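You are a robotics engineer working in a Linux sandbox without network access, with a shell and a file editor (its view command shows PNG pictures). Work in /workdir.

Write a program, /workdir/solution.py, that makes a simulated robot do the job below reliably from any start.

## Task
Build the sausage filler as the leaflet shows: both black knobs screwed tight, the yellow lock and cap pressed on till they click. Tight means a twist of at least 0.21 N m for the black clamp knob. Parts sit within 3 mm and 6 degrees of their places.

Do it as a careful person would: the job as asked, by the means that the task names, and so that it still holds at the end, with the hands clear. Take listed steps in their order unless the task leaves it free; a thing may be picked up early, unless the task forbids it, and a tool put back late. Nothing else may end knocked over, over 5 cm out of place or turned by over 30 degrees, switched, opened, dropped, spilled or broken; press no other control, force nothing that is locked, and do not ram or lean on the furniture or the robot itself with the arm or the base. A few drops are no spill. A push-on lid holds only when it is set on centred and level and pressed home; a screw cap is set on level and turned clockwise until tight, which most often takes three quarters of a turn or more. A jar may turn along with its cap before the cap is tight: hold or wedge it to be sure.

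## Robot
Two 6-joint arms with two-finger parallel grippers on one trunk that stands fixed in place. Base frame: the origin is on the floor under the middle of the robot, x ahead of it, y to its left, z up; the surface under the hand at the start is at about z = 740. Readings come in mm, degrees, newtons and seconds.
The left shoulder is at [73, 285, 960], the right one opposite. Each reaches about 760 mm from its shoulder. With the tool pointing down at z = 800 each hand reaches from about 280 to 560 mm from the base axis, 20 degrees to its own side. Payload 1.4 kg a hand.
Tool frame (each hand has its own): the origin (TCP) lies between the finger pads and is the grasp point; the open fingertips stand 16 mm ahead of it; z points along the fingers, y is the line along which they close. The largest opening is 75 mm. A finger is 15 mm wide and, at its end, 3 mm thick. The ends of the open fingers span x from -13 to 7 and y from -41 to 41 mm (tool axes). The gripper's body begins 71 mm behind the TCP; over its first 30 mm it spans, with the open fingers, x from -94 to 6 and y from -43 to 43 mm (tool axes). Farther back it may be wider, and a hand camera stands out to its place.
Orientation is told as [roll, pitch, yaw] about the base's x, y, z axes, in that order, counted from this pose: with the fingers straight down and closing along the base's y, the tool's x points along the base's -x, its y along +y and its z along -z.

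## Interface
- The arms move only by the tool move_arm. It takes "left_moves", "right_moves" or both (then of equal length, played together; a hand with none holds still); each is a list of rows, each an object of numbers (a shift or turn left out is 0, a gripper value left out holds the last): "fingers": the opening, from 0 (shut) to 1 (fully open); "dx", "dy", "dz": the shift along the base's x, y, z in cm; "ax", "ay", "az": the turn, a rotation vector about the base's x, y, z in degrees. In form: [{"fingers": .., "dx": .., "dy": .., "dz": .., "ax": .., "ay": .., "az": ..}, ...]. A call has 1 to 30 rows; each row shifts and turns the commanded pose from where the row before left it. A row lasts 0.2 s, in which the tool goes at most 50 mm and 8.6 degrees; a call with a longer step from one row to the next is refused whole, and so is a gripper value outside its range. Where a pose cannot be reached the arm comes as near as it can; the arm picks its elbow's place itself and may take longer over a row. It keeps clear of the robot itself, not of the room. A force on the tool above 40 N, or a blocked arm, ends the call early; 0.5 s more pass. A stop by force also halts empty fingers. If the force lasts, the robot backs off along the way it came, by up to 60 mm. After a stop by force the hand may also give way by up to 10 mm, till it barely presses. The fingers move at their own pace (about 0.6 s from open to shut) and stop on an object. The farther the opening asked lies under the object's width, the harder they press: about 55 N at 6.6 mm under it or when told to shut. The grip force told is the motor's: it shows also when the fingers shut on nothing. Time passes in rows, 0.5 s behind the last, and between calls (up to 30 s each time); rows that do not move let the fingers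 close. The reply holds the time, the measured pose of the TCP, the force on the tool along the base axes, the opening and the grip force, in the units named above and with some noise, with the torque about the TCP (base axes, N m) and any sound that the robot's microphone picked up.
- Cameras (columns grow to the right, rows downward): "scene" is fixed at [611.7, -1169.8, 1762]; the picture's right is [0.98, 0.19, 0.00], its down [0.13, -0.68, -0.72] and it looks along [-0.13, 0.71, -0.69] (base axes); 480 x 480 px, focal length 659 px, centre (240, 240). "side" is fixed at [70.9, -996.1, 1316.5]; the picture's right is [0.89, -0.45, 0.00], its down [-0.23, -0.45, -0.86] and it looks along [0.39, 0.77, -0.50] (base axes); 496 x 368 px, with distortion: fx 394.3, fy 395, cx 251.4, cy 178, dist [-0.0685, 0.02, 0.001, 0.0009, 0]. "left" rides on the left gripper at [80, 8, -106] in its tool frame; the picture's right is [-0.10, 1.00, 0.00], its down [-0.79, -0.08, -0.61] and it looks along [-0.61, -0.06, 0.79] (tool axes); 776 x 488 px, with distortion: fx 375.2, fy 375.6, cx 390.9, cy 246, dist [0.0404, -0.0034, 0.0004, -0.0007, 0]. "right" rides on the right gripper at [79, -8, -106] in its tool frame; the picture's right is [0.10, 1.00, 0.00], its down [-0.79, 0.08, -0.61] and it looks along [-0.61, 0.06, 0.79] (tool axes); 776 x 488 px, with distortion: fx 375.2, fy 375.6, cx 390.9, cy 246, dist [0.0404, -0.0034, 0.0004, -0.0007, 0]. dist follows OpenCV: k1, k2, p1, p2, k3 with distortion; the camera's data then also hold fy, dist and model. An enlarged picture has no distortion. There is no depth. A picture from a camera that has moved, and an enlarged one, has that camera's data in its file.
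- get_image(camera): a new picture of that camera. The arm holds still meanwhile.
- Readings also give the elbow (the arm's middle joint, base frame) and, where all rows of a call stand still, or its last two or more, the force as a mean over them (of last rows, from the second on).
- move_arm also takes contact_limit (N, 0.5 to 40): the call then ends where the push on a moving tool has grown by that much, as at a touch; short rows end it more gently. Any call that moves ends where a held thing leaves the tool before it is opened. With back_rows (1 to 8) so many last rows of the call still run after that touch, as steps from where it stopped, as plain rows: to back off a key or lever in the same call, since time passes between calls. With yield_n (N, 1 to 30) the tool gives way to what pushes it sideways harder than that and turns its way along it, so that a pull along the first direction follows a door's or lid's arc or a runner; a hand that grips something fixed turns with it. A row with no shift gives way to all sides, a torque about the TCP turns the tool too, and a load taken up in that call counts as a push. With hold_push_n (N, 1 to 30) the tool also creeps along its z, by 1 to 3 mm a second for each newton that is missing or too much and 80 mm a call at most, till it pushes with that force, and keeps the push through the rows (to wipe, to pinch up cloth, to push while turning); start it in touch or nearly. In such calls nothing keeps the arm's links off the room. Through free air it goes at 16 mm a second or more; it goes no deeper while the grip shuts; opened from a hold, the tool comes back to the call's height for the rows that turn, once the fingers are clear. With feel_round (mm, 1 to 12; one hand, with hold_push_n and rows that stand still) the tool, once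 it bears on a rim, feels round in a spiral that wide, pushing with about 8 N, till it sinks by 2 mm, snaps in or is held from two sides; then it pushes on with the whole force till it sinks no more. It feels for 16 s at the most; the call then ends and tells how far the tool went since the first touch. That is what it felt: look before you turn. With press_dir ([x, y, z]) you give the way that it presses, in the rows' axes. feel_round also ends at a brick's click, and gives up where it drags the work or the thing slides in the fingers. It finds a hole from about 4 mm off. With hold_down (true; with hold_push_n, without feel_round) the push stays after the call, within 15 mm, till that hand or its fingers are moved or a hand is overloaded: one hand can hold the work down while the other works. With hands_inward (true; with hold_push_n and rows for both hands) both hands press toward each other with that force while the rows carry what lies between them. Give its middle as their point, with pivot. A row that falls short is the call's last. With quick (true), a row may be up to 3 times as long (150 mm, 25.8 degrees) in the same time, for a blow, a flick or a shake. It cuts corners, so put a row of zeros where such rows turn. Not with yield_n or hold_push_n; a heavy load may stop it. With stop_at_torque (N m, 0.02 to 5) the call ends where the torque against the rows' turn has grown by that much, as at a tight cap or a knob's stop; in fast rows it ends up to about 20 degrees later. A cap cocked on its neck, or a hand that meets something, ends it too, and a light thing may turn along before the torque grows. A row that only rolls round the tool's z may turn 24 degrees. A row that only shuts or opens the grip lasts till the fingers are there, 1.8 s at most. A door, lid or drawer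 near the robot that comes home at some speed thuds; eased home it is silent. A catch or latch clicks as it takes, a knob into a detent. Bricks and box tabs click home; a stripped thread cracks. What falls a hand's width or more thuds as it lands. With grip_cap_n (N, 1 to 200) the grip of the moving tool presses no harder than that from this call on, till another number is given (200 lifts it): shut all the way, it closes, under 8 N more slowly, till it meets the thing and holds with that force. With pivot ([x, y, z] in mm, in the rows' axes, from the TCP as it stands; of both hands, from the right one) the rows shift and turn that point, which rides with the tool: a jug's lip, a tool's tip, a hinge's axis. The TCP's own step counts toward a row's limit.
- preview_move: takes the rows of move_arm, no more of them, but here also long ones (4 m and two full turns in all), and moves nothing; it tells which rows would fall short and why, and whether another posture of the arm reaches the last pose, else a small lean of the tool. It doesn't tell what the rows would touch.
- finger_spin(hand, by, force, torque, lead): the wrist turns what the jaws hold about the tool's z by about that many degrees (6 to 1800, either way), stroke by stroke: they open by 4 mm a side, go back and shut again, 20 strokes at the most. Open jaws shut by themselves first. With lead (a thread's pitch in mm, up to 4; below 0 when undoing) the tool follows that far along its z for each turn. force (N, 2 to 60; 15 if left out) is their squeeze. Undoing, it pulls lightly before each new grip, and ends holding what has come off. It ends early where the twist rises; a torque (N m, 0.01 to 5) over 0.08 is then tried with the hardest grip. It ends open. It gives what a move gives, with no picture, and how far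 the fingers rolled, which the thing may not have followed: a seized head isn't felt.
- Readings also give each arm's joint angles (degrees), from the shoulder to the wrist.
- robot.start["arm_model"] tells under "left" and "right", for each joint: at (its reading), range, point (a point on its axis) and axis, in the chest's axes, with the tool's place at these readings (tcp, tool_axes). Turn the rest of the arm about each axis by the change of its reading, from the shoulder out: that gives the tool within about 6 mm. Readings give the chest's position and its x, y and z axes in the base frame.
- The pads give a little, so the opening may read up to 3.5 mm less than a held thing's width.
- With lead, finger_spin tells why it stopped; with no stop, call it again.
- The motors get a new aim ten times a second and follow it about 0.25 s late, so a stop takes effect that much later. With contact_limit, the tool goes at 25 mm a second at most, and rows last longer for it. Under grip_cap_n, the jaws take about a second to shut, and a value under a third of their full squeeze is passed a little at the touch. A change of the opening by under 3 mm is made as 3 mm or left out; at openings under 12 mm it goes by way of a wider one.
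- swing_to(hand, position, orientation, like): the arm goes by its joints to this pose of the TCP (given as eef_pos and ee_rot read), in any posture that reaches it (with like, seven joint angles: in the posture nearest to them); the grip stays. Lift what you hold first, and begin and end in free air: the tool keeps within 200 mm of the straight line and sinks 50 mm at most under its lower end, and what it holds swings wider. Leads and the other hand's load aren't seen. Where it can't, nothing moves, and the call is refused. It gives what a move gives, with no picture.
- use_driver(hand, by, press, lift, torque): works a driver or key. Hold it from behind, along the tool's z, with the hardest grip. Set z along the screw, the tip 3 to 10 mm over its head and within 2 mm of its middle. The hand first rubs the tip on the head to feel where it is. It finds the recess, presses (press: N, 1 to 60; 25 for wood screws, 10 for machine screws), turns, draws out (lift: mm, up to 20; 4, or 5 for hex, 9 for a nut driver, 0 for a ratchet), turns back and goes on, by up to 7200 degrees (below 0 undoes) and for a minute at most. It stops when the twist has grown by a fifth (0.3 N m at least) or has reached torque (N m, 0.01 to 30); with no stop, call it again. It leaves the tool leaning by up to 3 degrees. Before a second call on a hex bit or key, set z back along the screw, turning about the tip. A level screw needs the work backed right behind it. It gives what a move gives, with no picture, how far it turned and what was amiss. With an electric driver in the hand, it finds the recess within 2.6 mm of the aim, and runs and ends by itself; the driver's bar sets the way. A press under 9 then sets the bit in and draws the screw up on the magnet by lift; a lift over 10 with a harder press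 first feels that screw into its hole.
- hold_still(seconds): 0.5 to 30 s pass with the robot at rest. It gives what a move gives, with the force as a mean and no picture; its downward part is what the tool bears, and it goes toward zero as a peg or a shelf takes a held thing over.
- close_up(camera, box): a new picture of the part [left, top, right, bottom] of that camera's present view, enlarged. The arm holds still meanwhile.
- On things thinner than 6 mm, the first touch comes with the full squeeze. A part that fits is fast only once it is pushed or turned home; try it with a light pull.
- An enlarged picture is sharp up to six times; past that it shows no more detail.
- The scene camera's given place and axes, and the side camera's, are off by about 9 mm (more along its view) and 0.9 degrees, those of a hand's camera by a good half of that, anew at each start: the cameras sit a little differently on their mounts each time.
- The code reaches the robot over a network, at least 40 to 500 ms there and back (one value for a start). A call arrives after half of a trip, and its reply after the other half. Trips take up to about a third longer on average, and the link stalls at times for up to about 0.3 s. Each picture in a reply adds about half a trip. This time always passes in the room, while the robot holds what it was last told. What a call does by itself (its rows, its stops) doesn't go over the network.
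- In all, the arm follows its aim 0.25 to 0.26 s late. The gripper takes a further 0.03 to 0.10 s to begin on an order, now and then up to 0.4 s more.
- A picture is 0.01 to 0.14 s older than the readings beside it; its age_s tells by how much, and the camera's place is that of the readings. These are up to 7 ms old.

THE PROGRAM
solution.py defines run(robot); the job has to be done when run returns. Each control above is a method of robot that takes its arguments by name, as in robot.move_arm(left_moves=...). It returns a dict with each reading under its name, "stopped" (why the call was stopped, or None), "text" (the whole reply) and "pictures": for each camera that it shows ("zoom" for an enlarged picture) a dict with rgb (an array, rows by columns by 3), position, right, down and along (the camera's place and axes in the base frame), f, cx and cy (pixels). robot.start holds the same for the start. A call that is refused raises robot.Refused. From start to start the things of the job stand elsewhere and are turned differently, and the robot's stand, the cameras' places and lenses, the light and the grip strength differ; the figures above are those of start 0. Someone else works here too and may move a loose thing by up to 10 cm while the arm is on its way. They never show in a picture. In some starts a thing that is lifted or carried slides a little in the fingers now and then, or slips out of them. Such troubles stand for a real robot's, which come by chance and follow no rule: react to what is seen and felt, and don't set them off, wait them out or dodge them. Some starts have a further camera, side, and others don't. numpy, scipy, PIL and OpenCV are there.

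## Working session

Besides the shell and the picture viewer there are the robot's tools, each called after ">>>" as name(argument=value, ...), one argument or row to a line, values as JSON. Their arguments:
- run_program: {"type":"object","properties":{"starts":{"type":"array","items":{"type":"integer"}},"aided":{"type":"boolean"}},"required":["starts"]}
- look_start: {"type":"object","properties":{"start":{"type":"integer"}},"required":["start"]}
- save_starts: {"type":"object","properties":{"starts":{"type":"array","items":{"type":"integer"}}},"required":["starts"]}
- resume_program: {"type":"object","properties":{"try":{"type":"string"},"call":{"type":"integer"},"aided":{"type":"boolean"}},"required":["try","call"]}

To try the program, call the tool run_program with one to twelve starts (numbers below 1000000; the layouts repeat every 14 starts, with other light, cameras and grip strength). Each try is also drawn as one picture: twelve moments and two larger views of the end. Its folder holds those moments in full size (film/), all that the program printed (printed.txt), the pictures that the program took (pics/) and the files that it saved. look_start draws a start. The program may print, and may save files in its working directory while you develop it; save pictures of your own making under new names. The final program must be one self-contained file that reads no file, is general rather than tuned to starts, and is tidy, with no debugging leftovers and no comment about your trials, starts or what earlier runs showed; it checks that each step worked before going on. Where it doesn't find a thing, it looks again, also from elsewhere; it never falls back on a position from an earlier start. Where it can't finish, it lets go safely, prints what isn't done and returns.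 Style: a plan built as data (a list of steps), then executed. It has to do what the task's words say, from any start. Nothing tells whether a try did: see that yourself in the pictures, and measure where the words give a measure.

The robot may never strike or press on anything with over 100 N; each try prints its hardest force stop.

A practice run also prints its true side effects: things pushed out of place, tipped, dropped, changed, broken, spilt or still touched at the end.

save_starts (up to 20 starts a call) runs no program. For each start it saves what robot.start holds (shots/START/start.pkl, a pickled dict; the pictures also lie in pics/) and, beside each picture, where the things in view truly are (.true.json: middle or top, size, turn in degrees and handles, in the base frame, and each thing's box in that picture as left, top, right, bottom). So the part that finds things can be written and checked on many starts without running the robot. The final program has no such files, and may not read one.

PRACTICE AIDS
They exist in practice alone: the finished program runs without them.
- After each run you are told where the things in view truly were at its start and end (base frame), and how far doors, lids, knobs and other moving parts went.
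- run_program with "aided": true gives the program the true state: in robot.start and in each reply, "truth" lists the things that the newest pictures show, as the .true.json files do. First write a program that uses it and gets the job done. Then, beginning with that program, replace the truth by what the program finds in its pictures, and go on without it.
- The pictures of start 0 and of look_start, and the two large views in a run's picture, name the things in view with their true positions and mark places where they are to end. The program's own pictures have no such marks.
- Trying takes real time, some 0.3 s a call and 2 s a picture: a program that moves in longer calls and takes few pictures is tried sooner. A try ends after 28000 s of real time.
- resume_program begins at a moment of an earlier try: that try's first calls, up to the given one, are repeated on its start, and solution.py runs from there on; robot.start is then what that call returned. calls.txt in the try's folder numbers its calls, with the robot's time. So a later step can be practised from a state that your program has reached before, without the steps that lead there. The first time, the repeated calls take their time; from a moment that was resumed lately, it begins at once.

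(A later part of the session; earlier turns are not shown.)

```bash
cd /workdir; cat src/n_plan.py; sed -n 1,330p src/m_skills.py
```

```text
# ---------------------------------------------------------------- the plan

@dataclass(eq=False)
class Step:
    """A step of the leaflet: a part and its seat on the base.

    Heights over the seat: where the part has to find its way into an opening (which a host may have), where it
    stops till it is pressed or screwed home, and how far it drops when the fingers cannot follow it down.
    """
    action: str
    kind: Kind = None
    seat: np.ndarray = None
    entries: tuple = ()
    hosts: tuple = ()
    stop: float = 0.0
    drop: float = 0.0

    def __str__(self):
        return self.action.replace("_", " ") + (f" ({self.kind.name})" if self.kind else "")

    @property
    def release(self):
        return max(self.stop + self.drop, 2.5)


PLAN = [
    Step("survey"),
    Step("place_base"),
    Step("clear_bench"),
    Step("fit_part", NOZZLE, NOZZLE_SEAT, (44,)),
    Step("fit_part", LOCK, LOCK_SEAT, (7,), stop=2.0),
    Step("press", LOCK, LOCK_SEAT),
    Step("fit_part", RING, shift(z=CUP_FLOOR), (15.5,), drop=15.5),
    Step("fit_part", BARREL, shift(z=CUP_FLOOR + 4), (8,)),
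    Step("fit_part", PISTON, shift(z=CUP_FLOOR + 4), (110,), (BARREL,)),
    Step("fit_part", BRIDGE, shift(z=169.2), (69, 43, 34), (PISTON, PISTON)),
    Step("fit_part", WASHER, shift(ROD_X, 0, 179), (24,)),
    Step("fit_part", WASHER, shift(-ROD_X, 0, 179), (24,)),
    Step("fit_part", KNOB, KNOB_SEATS[0], (20,), stop=8.0),
    Step("tighten", KNOB, KNOB_SEATS[0]),
    Step("fit_part", KNOB, KNOB_SEATS[1], (20,), stop=8.0),
    Step("tighten", KNOB, KNOB_SEATS[1]),
    Step("fit_part", WHEEL, shift(z=212), (26, 16), (PISTON, PISTON)),
    Step("fit_part", CAP, CAP_SEAT, (12,), (PISTON,), 3.0),
    Step("press", CAP, CAP_SEAT),
    Step("rest"),
]


def run(robot):
    builder = Builder(robot)
    for k, step in enumerate(PLAN):
        if not builder.do(step):
            builder.give_up()
            print("Not done:", ", ".join(map(str, PLAN[k:])))
            return
    print("The sausage filler is built.")


# ---------------------------------------------------------------- looking closely

def refit(views, body, others, reach, guesses=(), level=False):
    """Corrects a body's pose, or one of some further guesses at it, that may be off by the reach.

    Gives the support of its edges, and their number.
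    """
    view, tries = views[-1], []
    for guess in (body.at, *guesses):
        start = Body(body.shape, guess)
        ray = unit(start.middle - view.eye)
        for step in [np.zeros(3), *slide(view, start, others, reach)[:3]]:
            step = step - level * ray * step[2] * ray[2] / max(ray[2] ** 2, 0.3)
            trial = Body(body.shape, shift(*step) @ guess, body.slack)
            support, count = fit(views, [trial], others, (3, 1.5, 0.7, 0.5))[0]
            tries.append((support * count / (count + 12) - 0.006 * norm(trial.middle - body.middle), support, count, trial.at))
    _, support, count, body.at = max(tries, key=lambda item: item[0])
    return support, count


def refit_work(view, work, others, reach, least=0.0):
    """Corrects the pose of the work if a view gives it at least that much support; a poor fit is tried farther off."""
    moved, ray = copy.copy(work), unit(work.middle - view.eye)
    support, count = refit([view], moved, others, reach)
    if support < 0.68 and count > 100:
        guesses = [shift(*away * ray) @ at for at in (work.at, moved.at) for away in (-10, 10)]
        support, count = refit([view], moved, others, 22, [work.at, *guesses])
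    if support > least and count > 100:
        work.at = moved.at
    return work.at is moved.at


def reconciled(part, seen, own, other):
    """Shifts of the work, each with a pose of the part, that may square two cameras' views of it.

    The other camera has seen it elsewhere. Each is least sure along its own line of sight.
    """
    step = seen.middle - part.middle
    at = shift(*-step) @ seen.at if norm(between(part.at, seen.at)[3:5]) > 2.5 else part.at
    across, aside = (way - other * (way @ other) for way in (step, own))
    found = [0 * step]
    for gap in (own * (across @ aside) / (aside @ aside + 0.05), step, across, across - 3.5 * other, across + 3.5 * other):
        if all(norm(gap - old) > 1.5 for old in found):
            found.append(gap)
    return [(-gap, at) for gap in found] + [(0 * step, shift(*step) @ at)] * (norm(step) > 1.5)


def seen_from_afar(views, arm, part, former, others):
    """Where the other hand's views may show a part by the work.

    If it does not fit well nearby, it is also sought farther off, as it stood before the last look, and leaning.
    """
    swings = arm.tool @ PIVOTS @ inverse(arm.tool) if part is arm.held and part.shape.reach > 40 else PIVOTS[:0]
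    near, far = (Body(part.shape, part.at, (2, 2, 2, 1, 1, 1)) for _ in range(2))
    if refit(views, near, others, 9, swings @ part.at)[0] > 0.7:
        return [near]
    leaning_poses = [part.at @ spin @ turn("x", 6) @ inverse(spin) for spin in spins(8)]
    refit(views, far, others, 26, [former, *swings @ former, *swings @ part.at, *leaning_poses])
    return [near, far][:1 + (norm(between(near.at, far.at)[:5]) > 2)]


def borne_out(support, count):
    """Whether so much support of so many edges is more than chance would give."""
    return support > 0.33 + 12 / (count + 18)


def nearest_turn(kind, at, wanted):
    """Of the poses that look like this one, the one that is turned most like the wanted one."""
    if kind.symmetry is ROUND:
        return at @ turn("z", bearing((inverse(at) @ wanted)[:, 0]))
    return min(at @ kind.symmetry, key=lambda other: norm(between(other, wanted)[3:]))


def grips_well(arm, grip):
    return abs(arm.opening - grip.width + 1.5) < 4


def headway(part, grip):
    """How far a hand has to rise from a part to be clear of it."""
    return max(30, part.skin[:, 2].max() + 15 - (part.at @ grip.tool)[2, 3])


def sits_well(offset, step):
    """Whether a part that far from its seat lies on it, or only as far over it as a later push or turn will take it."""
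    return norm(offset[:2]) < 5 and -3 < offset[2] < step.stop + 3 and norm(offset[3:5]) < (3 if step.drop else 5.5)


def box(body, margin):
    return carry(body.at, around(body.shape.middle, (body.shape.high - body.shape.low) / 2 + margin))


# ---------------------------------------------------------------- the work

ATTEMPTS = 6
# How a part may swing about the pads that hold it.
PIVOTS = np.array([shift(z=10) @ turn("y", swing) @ shift(z=-10) for swing in (-10, -5, 5, 10)])
# The flange's way into its slot: x, y and height from the slot's mouth, its roll, and the force on it.
SIDLE = ((6, -2.8, 6, 8, None), (6, -2.8, -3, 8, (0, 0, -0.5)), (6, 1, -3, 8, (0, 2, -1)), (-5, 1, -5, 8, (-4, 1.5, -1)),
         (-3, 0.5, -11, 5, (-2.5, 0.5, -1.5)), (0, 0, -16, 0, (0, 0, -0.5)))


class Builder:
    """Does the steps of the plan."""

    def __init__(self, robot):
        self.rig, self.scene, self.watcher, self.move = Rig(robot), None, None, None
        self.arms, self.troubled = self.rig.arms, False
        self.troubles = Setback, robot.Refused, ValueError, cv2.error

    def do(self, step):
        """Does a step; after a setback it backs out, looks round and tries again. Tells whether it is done."""
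        for attempt in range(ATTEMPTS):
            try:
                self.troubled = attempt > 0
                if self.troubled:
                    self.back_out()
                    self.look_round()
                getattr(self, step.action)(step)
                return True
            except self.troubles as setback:
                print(f"Setback: {setback}.")
        return False

    def back_out(self):
        """Lifts both hands clear, puts back what they hold and brings them to rest."""
        for arm in self.arms:
            move = self.move if arm.held else None
            if move and not grips_well(arm, move.grip):
                arm.held = None
            self.rig.follow({arm: np.array([arm.joints] * 2)}, free=False)
            if not arm.held and arm.opening > 4:
                self.rig.fingers(arm, freed(move.grip) if move else arm.opening + 8)
            self.rise(arm, 130 if arm.held else np.clip(TABLE + 290 - arm.tool[2, 3], 0, 60))
        if any(arm.held for arm in self.arms):
            self.move.grip.cost += 1
            self.lay_down(replace(self.move, goal=self.move.source), self.move.grip.approach)
        self.rest()

    def rest(self, step=None):
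        """Brings both hands up and away from the work."""
        arm = self.rig.other(self.watcher or self.arms[0])
        if self.scene:
            self.travel(arm, rest_posture(arm))

    def give_up(self):
        """Puts down what the hands hold and brings them clear, as far as that can be done."""
        for _ in range(3):
            with contextlib.suppress(*self.troubles):
                return self.back_out()

    # ---- getting about

    def drive(self, arm, goal):
        """Brings an arm to these joint angles round all that is in its way. Tells whether there is such a way."""
        for margin, pace in ((16, 26 if arm.held else 34), (4, 14)):
            way = route(arm, goal, [*self.scene.obstacles(arm.held), Limb(self.rig.other(arm))], margin)
            if way and not self.rig.follow({arm: joined(*way)}, pace):
                raise Setback(f"the {arm.name} hand was stopped on its way")
            if way:
                self.rig.regain(arm)
                return True
        return False

    def retire(self, arm):
        return np.abs(arm.joints - rest_posture(arm)).max() < 5 or self.drive(arm, rest_posture(arm))

    def travel(self, arm, goal):
        """Brings an arm to these joint angles, the other one out of its way first."""
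        other, self.watcher = self.rig.other(arm), None
        if not self.retire(other) and not (self.retire(arm) and self.retire(other)):
            raise Setback(f"there is no free way for the {other.name} hand")
        if np.abs(arm.joints - goal).max() > 0.5 and not self.drive(arm, goal):
            if not (self.retire(arm) and self.drive(arm, goal)):
                raise Setback(f"there is no free way for the {arm.name} hand")

    def spread(self, arm, gap):
        """Sets the gap of the empty fingers, after drawing back if they lack the room."""
        if abs(gap - arm.opening) > 3:
            if min(clearance(arm, arm.joints, opening, self.scene.obstacles())[0]
                   for opening in np.linspace(arm.opening, gap, 8)) < 8:
                self.travel(arm, rest_posture(arm))
            self.rig.fingers(arm, gap)

    def glide(self, arm, tool, pace=10.0, **options):
        """Moves the tool along a straight line. Tells whether the move ran to its end."""
        return self.rig.follow({arm: arm.reach(straight(arm.tool, tool))}, pace, **options)

    def rise(self, arm, height, pace=10.0):
        """Moves the tool straight up, or down, as far as the arm allows."""
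        path = arm.solve(np.array([shift(z=z) @ arm.tool for z in np.linspace(0, height, int(abs(height) / 5) + 2)]))
        path = path[np.minimum.accumulate(headroom(path)) > min(headroom(path[0]) - 0.5, 1)]
        return len(path) < 2 or self.rig.follow({arm: path}, pace, free=False)

    def settle(self, arm, tool, point, tolerance, tries=6, free=True):
        """Corrects the joints' stick and slip till a point of the tool would meet its goal by the shoulder's lift alone.

        The wrist, whose steps are the finest, stands in for the other joints where it can.
        """
        for _ in range(tries):
            rates, wanted = arm.rates(arm.joints, point), arm.reach(tool) - arm.joints
            for idle in ([0, 2, 5], [0, 2], [0], [2], []):
                moves = wanted.copy()
                moves[idle] = 0
                moves[[1, 3, 4]] += np.linalg.solve(rates[[1, 3, 4]].T, (wanted - moves) @ rates)
                twist = between(arm.tools(arm.joints + moves), tool)[3:]
                if norm(twist[:2]) < 1.2 and abs(twist[2]) < 0.8:
                    break
            moves[1] *= abs(moves[1] * rates[1, 2]) > 1.8
            if not moves[[0, 1, 2, 5]].any() and norm(moves @ rates) < tolerance:
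                return
            if not self.rig.follow({arm: arm.joints + [0 * moves, moves]}, 5, free=free) or norm(arm.force) > 25:
                raise Setback(f"the {arm.name} hand meets something")

    def dipped(self, arm, joints, point, depth):
        """The joints after the shoulder alone has lowered a point of the tool by that much."""
        return joints - (0, depth / arm.rates(joints, point)[1, 2], 0, 0, 0, 0)

    # ---- seeing

    def survey(self, step):
        """Learns the arms' errors and finds all things."""
        for arm in self.arms:
            if arm.opening < WIDEST - 3:
                self.rig.fingers(arm, WIDEST)
        measure_cameras(self.rig)
        shots = sweep(self.rig)
        scene = Scene(calibrate_on_base(self.rig, spot_base(shots)[:2, 3]))
        scene.take_in(shots)
        self.scene = scene

    def look_round(self):
        """Finds the base and the loose parts anew."""
        scene = self.scene
        if scene:
            for arm in self.arms:
                self.spread(arm, 0)
            top = max(body.skin[:, 2].max() for body in (scene.base, *scene.parts))
            shots = sweep(self.rig, CHANCE.uniform(-10, 10), top + 47)
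            scene.move_base(spot_base(shots, scene.work() if scene.built else None))
            scene.take_in(shots)

    def overlook(self, arm):
        """Finds the base anew from above, near where it is taken to be."""
        middle = carry(self.scene.base.at, (0, 0, 50))
        choices = vantages(arm, middle, (280, 450), (-15, 35))
        choices = choices[arm.tools(choices)[:, 2, 3] > 1000]
        for goal in choices[np.argsort(strain(arm, choices))[:30:10]]:
            self.travel(arm, goal)
            view = self.rig.look(arm)
            support, camera = sight_base(view, middle[:2], self.scene.work())
            if support > 0.7:
                return self.scene.move_base(levelled(view.camera.at @ inverse(camera)))
        raise Setback("the base is not where it was")

    def sight(self, arm, part, reach):
        """Corrects a lying part's pose by a close view. Tells whether it is there."""
        view = self.rig.look(arm, box(part, reach))
        ray = unit(part.middle - view.eye)
        unsure = reach > 10 and ray[2] > -0.6 and part.kind is not PISTON
        guesses = [shift(*away * ray[:2]) @ part.at for away in (-14, -7, 7, 14) if unsure]
        if part.kind is LOCK and reach > 10:
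            guesses += [at @ shift(z=20) @ turn("y", 180) for at in (part.at, *guesses)]
        seen, others = Body(part.shape, part.at, (4, 4, 2, 0.06, 0.06, 8)), self.scene.bodies(part)
        support, count = refit([view], seen, others, reach, guesses, True)
        if part.kind is WASHER and support < 0.8:
            tipped = Body(part.shape, seen.at, (3, 3, 1.5, 5, 5, 1))
            leaning_poses = [shift(*at[:2, 3], TABLE + 4.2) @ spin @ turn("x", 21) for at in (seen.at, part.at) for spin in spins(8)]
            better = refit([view], tipped, others, 5, leaning_poses, True)
            if better[0] > support + 0.05 and lean(tipped.at) > 8:
                support, count = better
                seen.at = part.stance = nearest_turn(WASHER, tipped.at, part.at)
        found = borne_out(support, count)
        if found:
            part.at = seen.at
        if found and part.kind is PISTON:
            self.sight_square(arm, part)
        return found

    def sight_square(self, arm, piston):
        """Corrects the piston's turn by a close look at its spindle's square end."""
        view = self.rig.look(arm, carry(piston.at, around((0, 0, 165), (12, 12, 18))))
        tries = [Body(SPINDLE_END, piston.at @ turn("z", spin), (2, 2, 2, 0.1, 0.1, 5)) for spin in range(-45, 45, 15)]
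        best = max(tries, key=lambda end: refit([view], end, arm.hand(), 5)[0])
        piston.at = piston.at @ turn("z", bearing((inverse(piston.at) @ best.at)[:, 0]))

    def sight_held(self, arm, reach, view=None):
        """Corrects the held part's pose in the fingers. Tells whether it was made out."""
        view, back = copy.copy(view or self.rig.look(arm, box(arm.held, reach))), inverse(arm.tool)
        view.camera = Body(None, arm.mount)
        others = [Body(body.shape, back @ body.at) for body in (*arm.hand(), *self.scene.bodies(arm.held))]
        seen = Body(arm.held.shape, arm.grip, (1.5, 0.5, 1.5, 1, 3, 1))
        found = borne_out(*refit([view], seen, others, reach, PIVOTS @ arm.grip))
        if found:
            arm.hold(arm.held, arm.tool @ seen.at)
        return found

    def sight_work(self, arm):
        """Corrects the pose of the base and all that is built on it."""
        work = self.scene.work()
        if not refit_work(self.rig.look(arm), work, [*arm.hand(), *self.scene.loose], 10, 0.55):
            raise Setback("the base is not where it was")
        self.scene.move_base(work.at)

    def watch(self, arm, spot, sink):
        """Brings the other hand's camera to where it sees this hand's work, if there is such a place."""
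        watcher = self.rig.other(arm)
        self.spread(watcher, 0)
        for post in watch_posts(watcher, arm, self.scene, carry(self.scene.base.at, spot), sink)[:4]:
            with contextlib.suppress(Setback):
                if self.drive(watcher, post):
                    self.watcher = watcher
                    return

    def compare(self, arm, part, spot, host=None):
        """Looks at the work and at a part by it, most closely round a spot, and corrects both poses.

        A host is a built-in part whose seat is corrected too. Tells whether all was made out.
        """
        scene, rig = self.scene, self.rig
        close = around(carry(scene.base.at, spot), np.array([1, 1, 0.5]) * min(part.shape.reach + 8, 50))
        views, former = [rig.look(arm), rig.look(arm, close)], part.at
        if part is arm.held:
            self.sight_held(arm, 4, views[part.shape.reach < 50])
        work, seen = scene.work(part), Body(part.shape, part.at, (1, 1, 1, 1, 1, 1) if part is arm.held else (3, 3, 3, 3, 3, 4))
        others = [*arm.hand(), *(body for body in scene.loose if body is not part)]
        refit_work(views[0], work, [seen, *others], 10, 0.62)
        camera, starts = Body(None, np.eye(4)), [(np.zeros(3), seen.at)]
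        if self.watcher:
```

```bash
cd /workdir; sed -n 330,776p src/m_skills.py
```

```text
        if self.watcher:
            far = [rig.look(self.watcher, np.vstack([box(scene.base, 0), box(part, 0)])), rig.look(self.watcher, close)]
            moved = Body(work.shape, work.at, (5, 5, 5, 0.4, 0.4, 0.7))
            refit_work(far[0], moved, [seen, *others], 16)
            camera = far[0].camera = far[1].camera = Body(None, work.at @ inverse(moved.at) @ far[0].camera.at)
            views, starts = views + far, []
            for moved in seen_from_afar(far, arm, part, former, [work, *others]):
                starts += reconciled(seen, moved, *(unit(close.mean(0) - view.eye) for view in views[::2]))
            camera.slack = 5, 5, 5, 0.4, 0.4, 0.4
        poses, tries = (work.at, camera.at), []
        for step, seen.at in starts:
            work.at, camera.at = shift(*step) @ poses
            supports = fit(views, [work, seen], others, (2.5, 1.2, 0.6))
            tries.append((sum(support * count / (count + 30) for support, count in supports), supports, work.at, seen.at, camera.at))
        _, supports, work.at, seen.at, camera.at = max(tries, key=lambda item: item[0])
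        least = 0.56 if part is arm.held and part.kind is not PISTON else 0.42
        if supports[0][0] < 0.58 or supports[1][0] < least or not all(borne_out(*support) for support in supports):
            return False
        if host:
            upright = work.at @ nudged(host.place, between(host.place, host.seat) * (0, 0, 0, 0, 0, 1))
            work.shape, moved = scene.work(host).shape, Body(host.shape, upright, (0.4, 0.4, 0.3, 0.2, 0.2, 3))
            if borne_out(*fit(views, [work, seen, moved], others, (2, 1, 0.5))[2]):
                host.seat = inverse(work.at) @ moved.at
        scene.move_base(work.at)
        if part is arm.held:
            arm.hold(part, seen.at)
        else:
            part.at = nearest_turn(part.kind, seen.at, part.at)
        return True

    # ---- taking and setting down

    def take(self, part, move):
        """Picks a part up. Tells whether it lay as the move expects; if not, the move has to be planned anew."""
        arm, grip = move.arm, move.grip
        self.move, part.at, part.stance = move, move.source, move.source
        self.spread(arm, grip.opening)
        grip.cost += 1
        self.travel(arm, arm.reach(shift(z=HOVER) @ part.at @ grip.approach))
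        grip.cost -= 1
        if not self.sight(arm, part, 16):
            raise Setback(f"the {part.kind.name} is not where it was")
        change = between(move.source, part.at)
        if norm(change[:3]) > 12 or norm(change[3:]) > 7:
            part.lay(part.at)
            return False
        grip.cost += 1
        self.glide(arm, shift(z=16) @ part.at @ grip.approach)
        self.sight(arm, part, 5)
        self.grasp(arm, part, grip, HOVER)
        grip.cost -= 1
        return True

    def grasp(self, arm, part, grip, height):
        """Comes down on a part from just above it, shuts the fingers and lifts it by that height."""
        tool = part.at @ grip.approach
        self.settle(arm, shift(z=16) @ tool, np.zeros(3), 2.0, 2)
        self.glide(arm, tool, 6)
        self.settle(arm, tool, np.zeros(3), 2.2, 3)
        self.rig.fingers(arm, 0)
        if not grips_well(arm, grip):
            raise Setback(f"the fingers missed the {part.kind.name}")
        held = inverse(arm.tool) @ tool @ inverse(grip.tool)
        arm.hold(part, arm.tool @ nudged(held, between(held, inverse(grip.tool)) * (0, 1, 0, 1, 0, 1)))
        self.rise(arm, height)
        if not self.sight_held(arm, 6) or not grips_well(arm, grip):
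            raise Setback(f"the {part.kind.name} is not in the fingers")

    def let_go(self, arm, grip, height):
        arm.held = None
        self.glide(arm, arm.tool, free=False)
        self.rig.fingers(arm, freed(grip))
        self.rise(arm, height)

    def lay_down(self, move, hold):
        """Sets the held part down at the move's goal, with the tool at that pose on it."""
        arm, part, self.move = move.arm, move.arm.held, move
        self.travel(arm, arm.reach(shift(z=HOVER) @ move.goal @ hold))
        self.rise(arm, carry(move.goal, part.shape.skin)[:, 2].min() - 2 - part.skin[:, 2].min(), 6)
        self.let_go(arm, move.grip, HOVER)
        part.stance = move.goal
        part.lay(part.at)
        if not self.sight(arm, part, 16):
            raise Setback(f"the {part.kind.name} is not where it was laid")
        part.lay(part.at)

    def park(self, part, taken=False, step=None, depth=2):
        """Lays a part on a free spot outside the cells that are taken, other parts out of its way first."""
        scene, stage = self.scene, staged(step or last_fitting(part.kind), self.scene.site)
        for _ in range(4):
            others = [other for other in scene.loose if other is not part]
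            move = plan_parking(self.arms, scene, part, taken | scene.bench(), scene.obstacles(), stage)
            if move and self.take(part, move):
                return self.lay_down(move, move.grip.tool)
            if not move:
                move = depth and plan_parking(self.arms, scene, part, taken | scene.bench(), scene.obstacles(*others), stage)
                if not move:
                    break
                blockers, needed = in_the_way(move, HOVER, others)
                for blocker in blockers:
                    self.park(blocker, taken | needed, depth=depth - 1)
        raise Stuck(f"the {part.kind.name} cannot be moved")

    def uncover(self, kind):
        """Looks again for a part that has not been seen, then behind the larger loose parts."""
        covers = sorted(self.scene.loose, key=lambda part: -part.shape.reach)[:2]
        for cover in (None, *covers):
            if not self.scene.lying(kind):
                if cover in self.scene.loose:
                    self.park(cover, footprint(cover, 60))
                self.rest()
                self.look_round()
        if not self.scene.lying(kind):
            raise Setback(f"the {kind.name} is not to be seen")

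    def fetch(self, step):
        """Takes a part for a step in such a way that it can be built in. Gives the move."""
        scene = self.scene

        def easiest(*ignored):
            moves = [(plan_move(self.arms, part, stage.seat, stage.rise, *[scene.obstacles(part, *ignored)] * 2), part)
                     for part in scene.lying(step.kind)]
            return min(moves, key=lambda item: item[0].cost if item[0] else np.inf)

        self.uncover(step.kind)
        for _ in range(6):
            stage = staged(step, scene.base.at)
            move, part = easiest()
            if move and self.take(part, move):
                return move
            if not move:
                move, part = easiest(*scene.loose)
                others = [other for other in scene.loose if other is not part]
                blockers, needed = in_the_way(move, stage.rise, others) if move else ([], False)
                for blocker in blockers:
                    self.park(blocker, needed)
                if not blockers:
                    self.park(part, step=step)
        raise Setback(f"the {step.kind.name} cannot be taken")

    # ---- making room for the work

    def place_base(self, step):
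        """Draws the base by its rods to where the hands can do all steps well, loose parts out of its way first."""
        scene, needs = self.scene, bench_needs()
        for _ in range(5):
            hitches = ((draw, plan_hitch(self.arms, draw, scene.obstacles(scene.base, *draw.in_the_way)))
                       for draw in plan_draws(self.arms, scene, needs))
            draw = next((draw for draw, hitch in hitches if hitch), None)
            if draw is None:
                break
            scene.planned = draw.goal
            for part in draw.in_the_way:
                self.park(part, draw.swept)
            for part in crowded(self.arms, scene, scene.loose, draw.goal, 12):
                with contextlib.suppress(Stuck):
                    self.park(part, draw.swept)
            hitch = plan_hitch(self.arms, draw, scene.obstacles(scene.base))
            if hitch:
                self.pull(*hitch, draw)
        scene.planned = None

    def clear_bench(self, step):
        """Moves away the loose parts that the growing filler would shut in."""
        for part in crowded(self.arms, self.scene, self.scene.loose, self.scene.base.at, 4):
            with contextlib.suppress(Stuck):
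                self.park(part)

    def pull(self, arm, tools, draw):
        """Holds a rod and leads it across the table, with more force where the hand stays behind."""
        self.spread(arm, 34)
        self.travel(arm, arm.reach(tools[0]))
        self.glide(arm, tools[1], 8)
        self.rig.fingers(arm, 0)
        if abs(arm.opening - 2 * ROD_RADIUS + 1) > 3.5:
            raise Setback("the fingers missed the rod")
        way, force, reached = unit((tools[-2] - tools[1])[:3, 3]), 8.0, arm.tool
        for tool in (*tools[2:-1], *[tools[-2]] * 4):
            if (tools[-2] - arm.tool)[:3, 3] @ way < 4 or not self.glide(arm, tool, 7, free=False, force=force * way):
                break
            force, reached = np.clip(force + 0.25 * (tool - arm.tool)[:3, 3] @ way, 0, 20), arm.tool
        self.glide(arm, arm.tool, free=False)
        holds_rod = arm.opening > ROD_RADIUS
        self.rig.fingers(arm, 34)
        gaps = [((arm.tool if holds_rod else reached) - tool)[:2, 3] for tool in tools[1:-1]]
        self.scene.move_base(min(((norm(gap), shift(*gap) @ at) for gap, at in zip(gaps, draw.poses)), key=lambda item: item[0])[1])
        if holds_rod:
            self.glide(arm, arm.tool @ inverse(tools[-2]) @ tools[-1], 8)
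        self.rise(arm, 120, 20)
        self.overlook(arm)

    # ---- fitting

    def tool_for(self, arm, seat, height):
        return self.scene.base.at @ shift(z=height) @ seat @ inverse(arm.grip)

    def offset(self, part, seat):
        """Where a part is from its seat, in the base's axes."""
        return between(seat, inverse(self.scene.base.at) @ part.at)

    def hover(self, arm, seat, entry, tolerance, free):
        """Holds a part just over an opening, such that the shoulder alone would lower it in."""
        mouth, point = arm.reach(self.tool_for(arm, seat, entry - 0.5)), arm.grip[:3, 3]
        self.settle(arm, arm.tools(self.dipped(arm, mouth, point, -4)), point, tolerance, 5 if free else 2, free)

    def dip(self, arm, seat, height):
        """Brings the held part to that height by the shoulder alone; the other joints stay stuck where they are."""
        goal = self.dipped(arm, arm.joints, arm.grip[:3, 3], self.offset(arm.held, seat)[2] - height)
        self.rig.follow({arm: np.array([arm.joints, goal])}, 2, free=False)

    def sidle(self, arm, seat, entry, attempt):
        """Sets a corner of the nozzle's flange between the slot's lips, and slides it along the back wall till it drops in.

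        Tells whether the hand has the room for that, from one side or the other.
        """
        axes, obstacles = self.scene.base.at[:3, :3], self.scene.obstacles(arm.held)
        first = np.sign((arm.shoulder - arm.held.middle) @ axes[:, 0]) * (-1) ** attempt
        for side in (first, -first):
            tools = [self.tool_for(arm, shift(side * x, y) @ seat @ turn("z", side * roll), entry + z) for x, y, z, roll, _ in SIDLE]
            joints = arm.solve(np.array(tools))
            if headroom(joints).min() > 1 and clearance(arm, joints, arm.opening, obstacles).min() > -4:
                self.glide(arm, tools[0], 4)
                self.settle(arm, tools[0], arm.grip[:3, 3], 1.0)
                for tool, (*_, push) in zip(tools[1:], SIDLE[1:]):
                    self.glide(arm, tool, 2, free=False, force=axes @ np.multiply(push, (side, 1, 1)))
                return True
        return False

    def stir(self, arm, seat):
        """Leads the held part round in a small spiral while it bears lightly on a rim."""
        ways = np.linspace(0.3, 1, 26)[:, None] * spins(9)[np.arange(26) % 9, :3, 0]
        ways[-1] = 0
        tool = self.tool_for(arm, seat, self.offset(arm.held, seat)[2] - 1)
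        path = arm.reach(np.array([shift(*1.5 * way) @ tool for way in ways]))
        self.rig.send({arm: arm.aims(path, 1.8 * ways - 2.5 * UP)}, 3)

    def engage(self, arm, seat, entry, depth, host, free):
        """Sets the held part into an opening that begins at the entry's height; tries anew where it lands on the rim.

        Gives the seat, moved to where the host has the opening.
        """
        part, spot, aim = arm.held, seat[:3, 3] + entry * UP, seat
        inside, play = (depth + 2.8, 4) if depth < entry else (depth + 1.5, 1.3)
        for attempt in range(14):
            self.hover(arm, aim, entry, 2.0, free)
            if attempt % 4 == 3:
                self.watch(arm, spot, entry)
            if not self.compare(arm, part, spot, host):
                self.watch(arm, spot, entry)
                if not self.compare(arm, part, spot, host):
                    raise Setback(f"the {part.kind.name} cannot be made out over the base")
            change = host.seat @ inverse(host.place) if host else np.eye(4)
            aim = nudged(seat, (*(carry(change, spot) - spot)[:2], 0, 0, 0, bearing(change[:, 0]) * (part.kind is WHEEL)))
            if part.kind is not NOZZLE or not self.sidle(arm, aim, entry, attempt):
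                scatter = CHANCE.normal(0, min(0.12 * attempt, 0.7) * (depth < entry), 2)
                self.hover(arm, shift(*scatter) @ aim, entry, 0.6, free)
                self.dip(arm, aim, depth)
                if self.offset(part, aim)[2] > inside and depth < entry:
                    self.stir(arm, aim)
                if self.offset(part, aim)[2] > inside:
                    self.dip(arm, aim, depth)
            offset = self.offset(part, aim)
            if offset[2] < inside and norm(offset[:2]) < play:
                return aim
            self.dip(arm, aim, entry + 5)
        raise Setback(f"the {part.kind.name} does not go in")

    def lower(self, arm, seat, height):
        """Slides the engaged part down to that height, a short way at a time. Tells whether it got near."""
        push, offset = 0, self.offset(arm.held, seat)
        while offset[2] > height + 2 and push < 10:
            aside, before = self.scene.base.at[:3, :2] @ offset[:2], offset[2]
            self.glide(arm, shift(*aside / 2) @ self.tool_for(arm, seat, max(height, before - 14)), 5,
                       free=False, force=-push * UP)
            offset = self.offset(arm.held, seat)
            push += 3 * (offset[2] > before - 4)
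        return offset[2] < height + 6

    def insert(self, arm, step, seat):
        """Lowers the held part onto its seat through the openings that it has yet to pass. Tells whether it got there."""
        def before(entry):
            return self.offset(arm.held, seat)[2] > entry - 3.5

        if before(step.entries[0]):
            self.compare(arm, arm.held, seat[:3, 3] + step.entries[0] * UP)
            self.glide(arm, self.tool_for(arm, seat, step.entries[0] + 4), 4)
        for entry, after, host in zip(step.entries, (*step.entries[1:], None), (*step.hosts, None, None)):
            floor = after + 3 if after else step.stop + step.drop
            host = next((part for part in self.scene.built if part.kind is host), None)
            aim = self.engage(arm, seat, entry, max(entry - 6, floor), host, entry == step.entries[0]) if before(entry) else seat
            if not self.lower(arm, aim, floor):
                return False
        if step.kind is WHEEL:
            self.square_up(arm, seat, host)
        return True

    def square_up(self, arm, seat, piston):
        """Turns the wheel to and fro by its play on the spindle, so that both end square to the base."""
        for yaw in (6, -6, 0):
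            self.glide(arm, self.tool_for(arm, seat @ turn("z", yaw), 1), 8, free=False)
        piston.seat = piston.place

    def left_at_work(self, step):
        """Looks whether a part that is missed, or was last seen there, lies at the step's seat. Gives it and a move for it."""
        scene, stage = self.scene, staged(step, self.scene.base.at)
        near = [part for part in scene.lying(step.kind) if part.middle[2] > TABLE + 25 and scene.base.gaps(part.skin).min() < 60]
        if not self.troubled or not near and not scene.lacks(step.kind):
            return None
        scene.parts = [part for part in scene.parts if part not in near]
        part = Part(step.kind, stage.seat)
        move = plan_move(self.arms, part, stage.seat, stage.rise, *[scene.obstacles()] * 2)
        if not move:
            return None
        arm, part.at = move.arm, move.goal
        self.spread(arm, freed(move.grip))
        self.travel(arm, arm.reach(shift(z=headway(part, move.grip)) @ move.goal @ move.grip.tool))
        self.watch(arm, step.seat[:3, 3] + step.entries[0] * UP, stage.rise)
        if self.inspect(arm, part, [*(other.at for other in near), move.goal, shift(z=-step.release) @ move.goal]):
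            view = self.rig.look(arm)
            if judge(view, hue_mask(view, part.kind.hue), part.kind, part.at, [*arm.hand(), *scene.bodies()], 2.5)[0] > 0.4:
                scene.parts.append(part)
                return part, move
        return None

    def bring(self, step):
        """Fetches a part and holds it over its seat. Gives it and its move."""
        move = self.fetch(step)
        arm, self.rig.clicked = move.arm, False
        self.travel(arm, arm.reach(shift(z=step.entries[0] + 14 - step.release) @ move.goal @ inverse(arm.grip)))
        self.sight_held(arm, 8)
        self.watch(arm, step.seat[:3, 3] + step.entries[0] * UP, step.entries[0] + 14)
        return arm.held, move

    def fit_part(self, step):
        """Sets a part on its seat, and mends that as long as it does not sit well."""
        part, move = self.left_at_work(step) or self.bring(step)
        arm, top = move.arm, step.entries[0] + 14
        seat = nearest_turn(step.kind, step.seat, inverse(self.scene.base.at) @ move.goal)
        for _ in range(4):
            if arm.held and not self.insert(arm, step, seat):
                self.rise(arm, top - self.offset(part, seat)[2], 6)
                continue
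            if arm.held:
                self.let_go(arm, move.grip, headway(part, move.grip))
            if not self.inspect(arm, part, [part.at, self.scene.base.at @ seat]):
                raise Setback(f"the {part.kind.name} is not to be seen on its seat")
            offset = self.offset(part, seat)
            if sits_well(offset, step):
                part.place, part.seat = seat, nudged(seat, offset * (0, 0, step.stop > 0, 0, 0, part.kind is PISTON))
                return
            if step.kind is RING:
                arm = self.nudge(part, seat)
            else:
                wedged = norm(offset[:2]) < 8 and offset[2] < step.entries[0] - 10
                axis = (part.at @ inverse(self.scene.base.at @ seat))[:3, 2]
                self.glide(arm, shift(*headway(part, move.grip) * axis) @ part.at @ move.grip.tool, 6)
                self.grasp(arm, part, replace(move.grip, skew=None), 6 if wedged else top - offset[2])
        raise Setback(f"the {part.kind.name} does not sit well")

    def nudge(self, ring, seat):
        """Pushes a ring that hangs on the cup's ledge from within towards its low side. Gives the arm that did it."""
        way, floor = unit(ring.at[:3, 2] * (1, 1, 0)), carry(self.scene.base.at, seat[:3, 3])
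        arm, tool = plan_press(self.arms, floor + 2 * UP + 6 * way, self.scene.obstacles(ring), 36)
        tool = shift(*-2 * UP - 6 * way) @ self.come_over(arm, tool, 36, 30)
        self.glide(arm, tool, 4, free=False, force=-1.5 * UP)
        self.glide(arm, shift(*(15 - 6 * abs(way @ tool[:3, 1])) * way) @ tool, 2, free=False, force=2 * way - 1.5 * UP)
        self.glide(arm, tool, 3, free=False)
        self.rise(arm, 45)
        self.watch(arm, seat[:3, 3], 0)
        return arm

    def inspect(self, arm, part, guesses):
        """Finds a part that was let go at the work, at one of these poses. Tells whether it was made out."""
        for part.at in guesses[::-1]:
            spot = carry(inverse(self.scene.base.at) @ part.at, part.shape.middle)
            if self.compare(arm, part, spot + part.shape.middle[2] * (part.kind is not NOZZLE) * UP):
                return True
        return False

    # ---- pressing and screwing

    def come_over(self, arm, tool, gap, height):
        """Brings the empty hand to that height over a pose at the work. Gives that pose as the hand then sees it."""
        on_base = inverse(self.scene.base.at) @ tool
        self.spread(arm, gap)
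        self.travel(arm, arm.reach(shift(z=height) @ tool))
        self.sight_work(arm)
        return self.scene.base.at @ on_base

    def press(self, step):
        """Presses a part home with the shut fingertips, harder and harder till it clicks."""
        part = self.scene.part_on(step.seat)
        arm, tool = plan_press(self.arms, carry(part.at, (0, 0, part.shape.high[2])), self.scene.obstacles(part))
        tool = self.come_over(arm, tool, 0, 15)
        self.settle(arm, shift(z=5) @ tool, np.array([0, 0, 16.0]), 1.0)
        self.glide(arm, shift(z=-1) @ tool, 2, free=False)
        home = shift(z=-self.offset(part, part.place)[2]) @ tool
        for force in (8, 15, 22, 29, 36, 44):
            if self.rig.clicked or not self.glide(arm, home, 2, rest=4, free=False, force=-force * UP):
                break
        self.glide(arm, arm.tool, rest=5, free=False)
        self.rise(arm, 25)
        if not self.rig.clicked:
            raise Setback(f"the {part.kind.name} has not clicked")
        part.seat = part.place

    def tighten(self, step):
        """Screws a knob down stroke by stroke till the twist shows that it is tight."""
        scene, rig, knob = self.scene, self.rig, self.scene.part_on(step.seat)
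        arm, tools = plan_strokes(self.arms, scene.base.at @ knob.place, scene.obstacles(knob))
        middle = len(tools) // 2
        tools = self.come_over(arm, tools[middle], 46, 26) @ inverse(tools[middle]) @ tools
        self.glide(arm, tools[middle], 6)

        def swing_to(last):
            first = np.argmin([norm(between(arm.tool, tool)) for tool in tools])
            passed = np.linspace(first, last, abs(last - first) + 1).astype(int)
            rig.follow({arm: np.vstack([arm.joints, arm.reach(tools[passed])])}, 48)

        for _ in range(13 * 72 // (len(tools) - 3)):
            swing_to(0)
            self.settle(arm, tools[0], np.array([0, 0, 10.0]), 1.5, 3)
            rig.fingers(arm, 0)
            if abs(arm.opening - 28.5) > 4:
                raise Setback("the fingers missed the knob")
            rig.follow({arm: arm.reach(tools[:3])}, 30, 1, free=False, force=-1.5 * UP)
            loose = arm.torque[2] < 0.3 and rig.follow({arm: arm.reach(tools[2:-3])}, 44, 1, free=False, force=-1.5 * UP,
                                                       stop_at_torque=0.22)
            tight = (not loose or arm.torque[2] > 0.3) and self.wring(arm, scene.base.at @ knob.place)
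            self.glide(arm, arm.tool, free=False)
            rig.fingers(arm, 44)
            if tight:
                swing_to(middle)
                self.rise(arm, 26)
                knob.seat = knob.place
                return
        raise Setback("the knob does not get tight")

    def wring(self, arm, axis):
        """Turns on a little about an upright axis. Tells whether the twist rose to that of a tight knob."""
        start, twists = inverse(axis) @ arm.tool, []
        for angle in np.arange(2, 15, 2):
            self.rig.send({arm: arm.aims(arm.reach([axis @ turn("z", -angle) @ start]))}, 3)
            twists.append(arm.torque[2])
            if min(twists[-2:]) > 0.42:
                break
        return np.sort(twists)[-2:].mean() > 0.33
```

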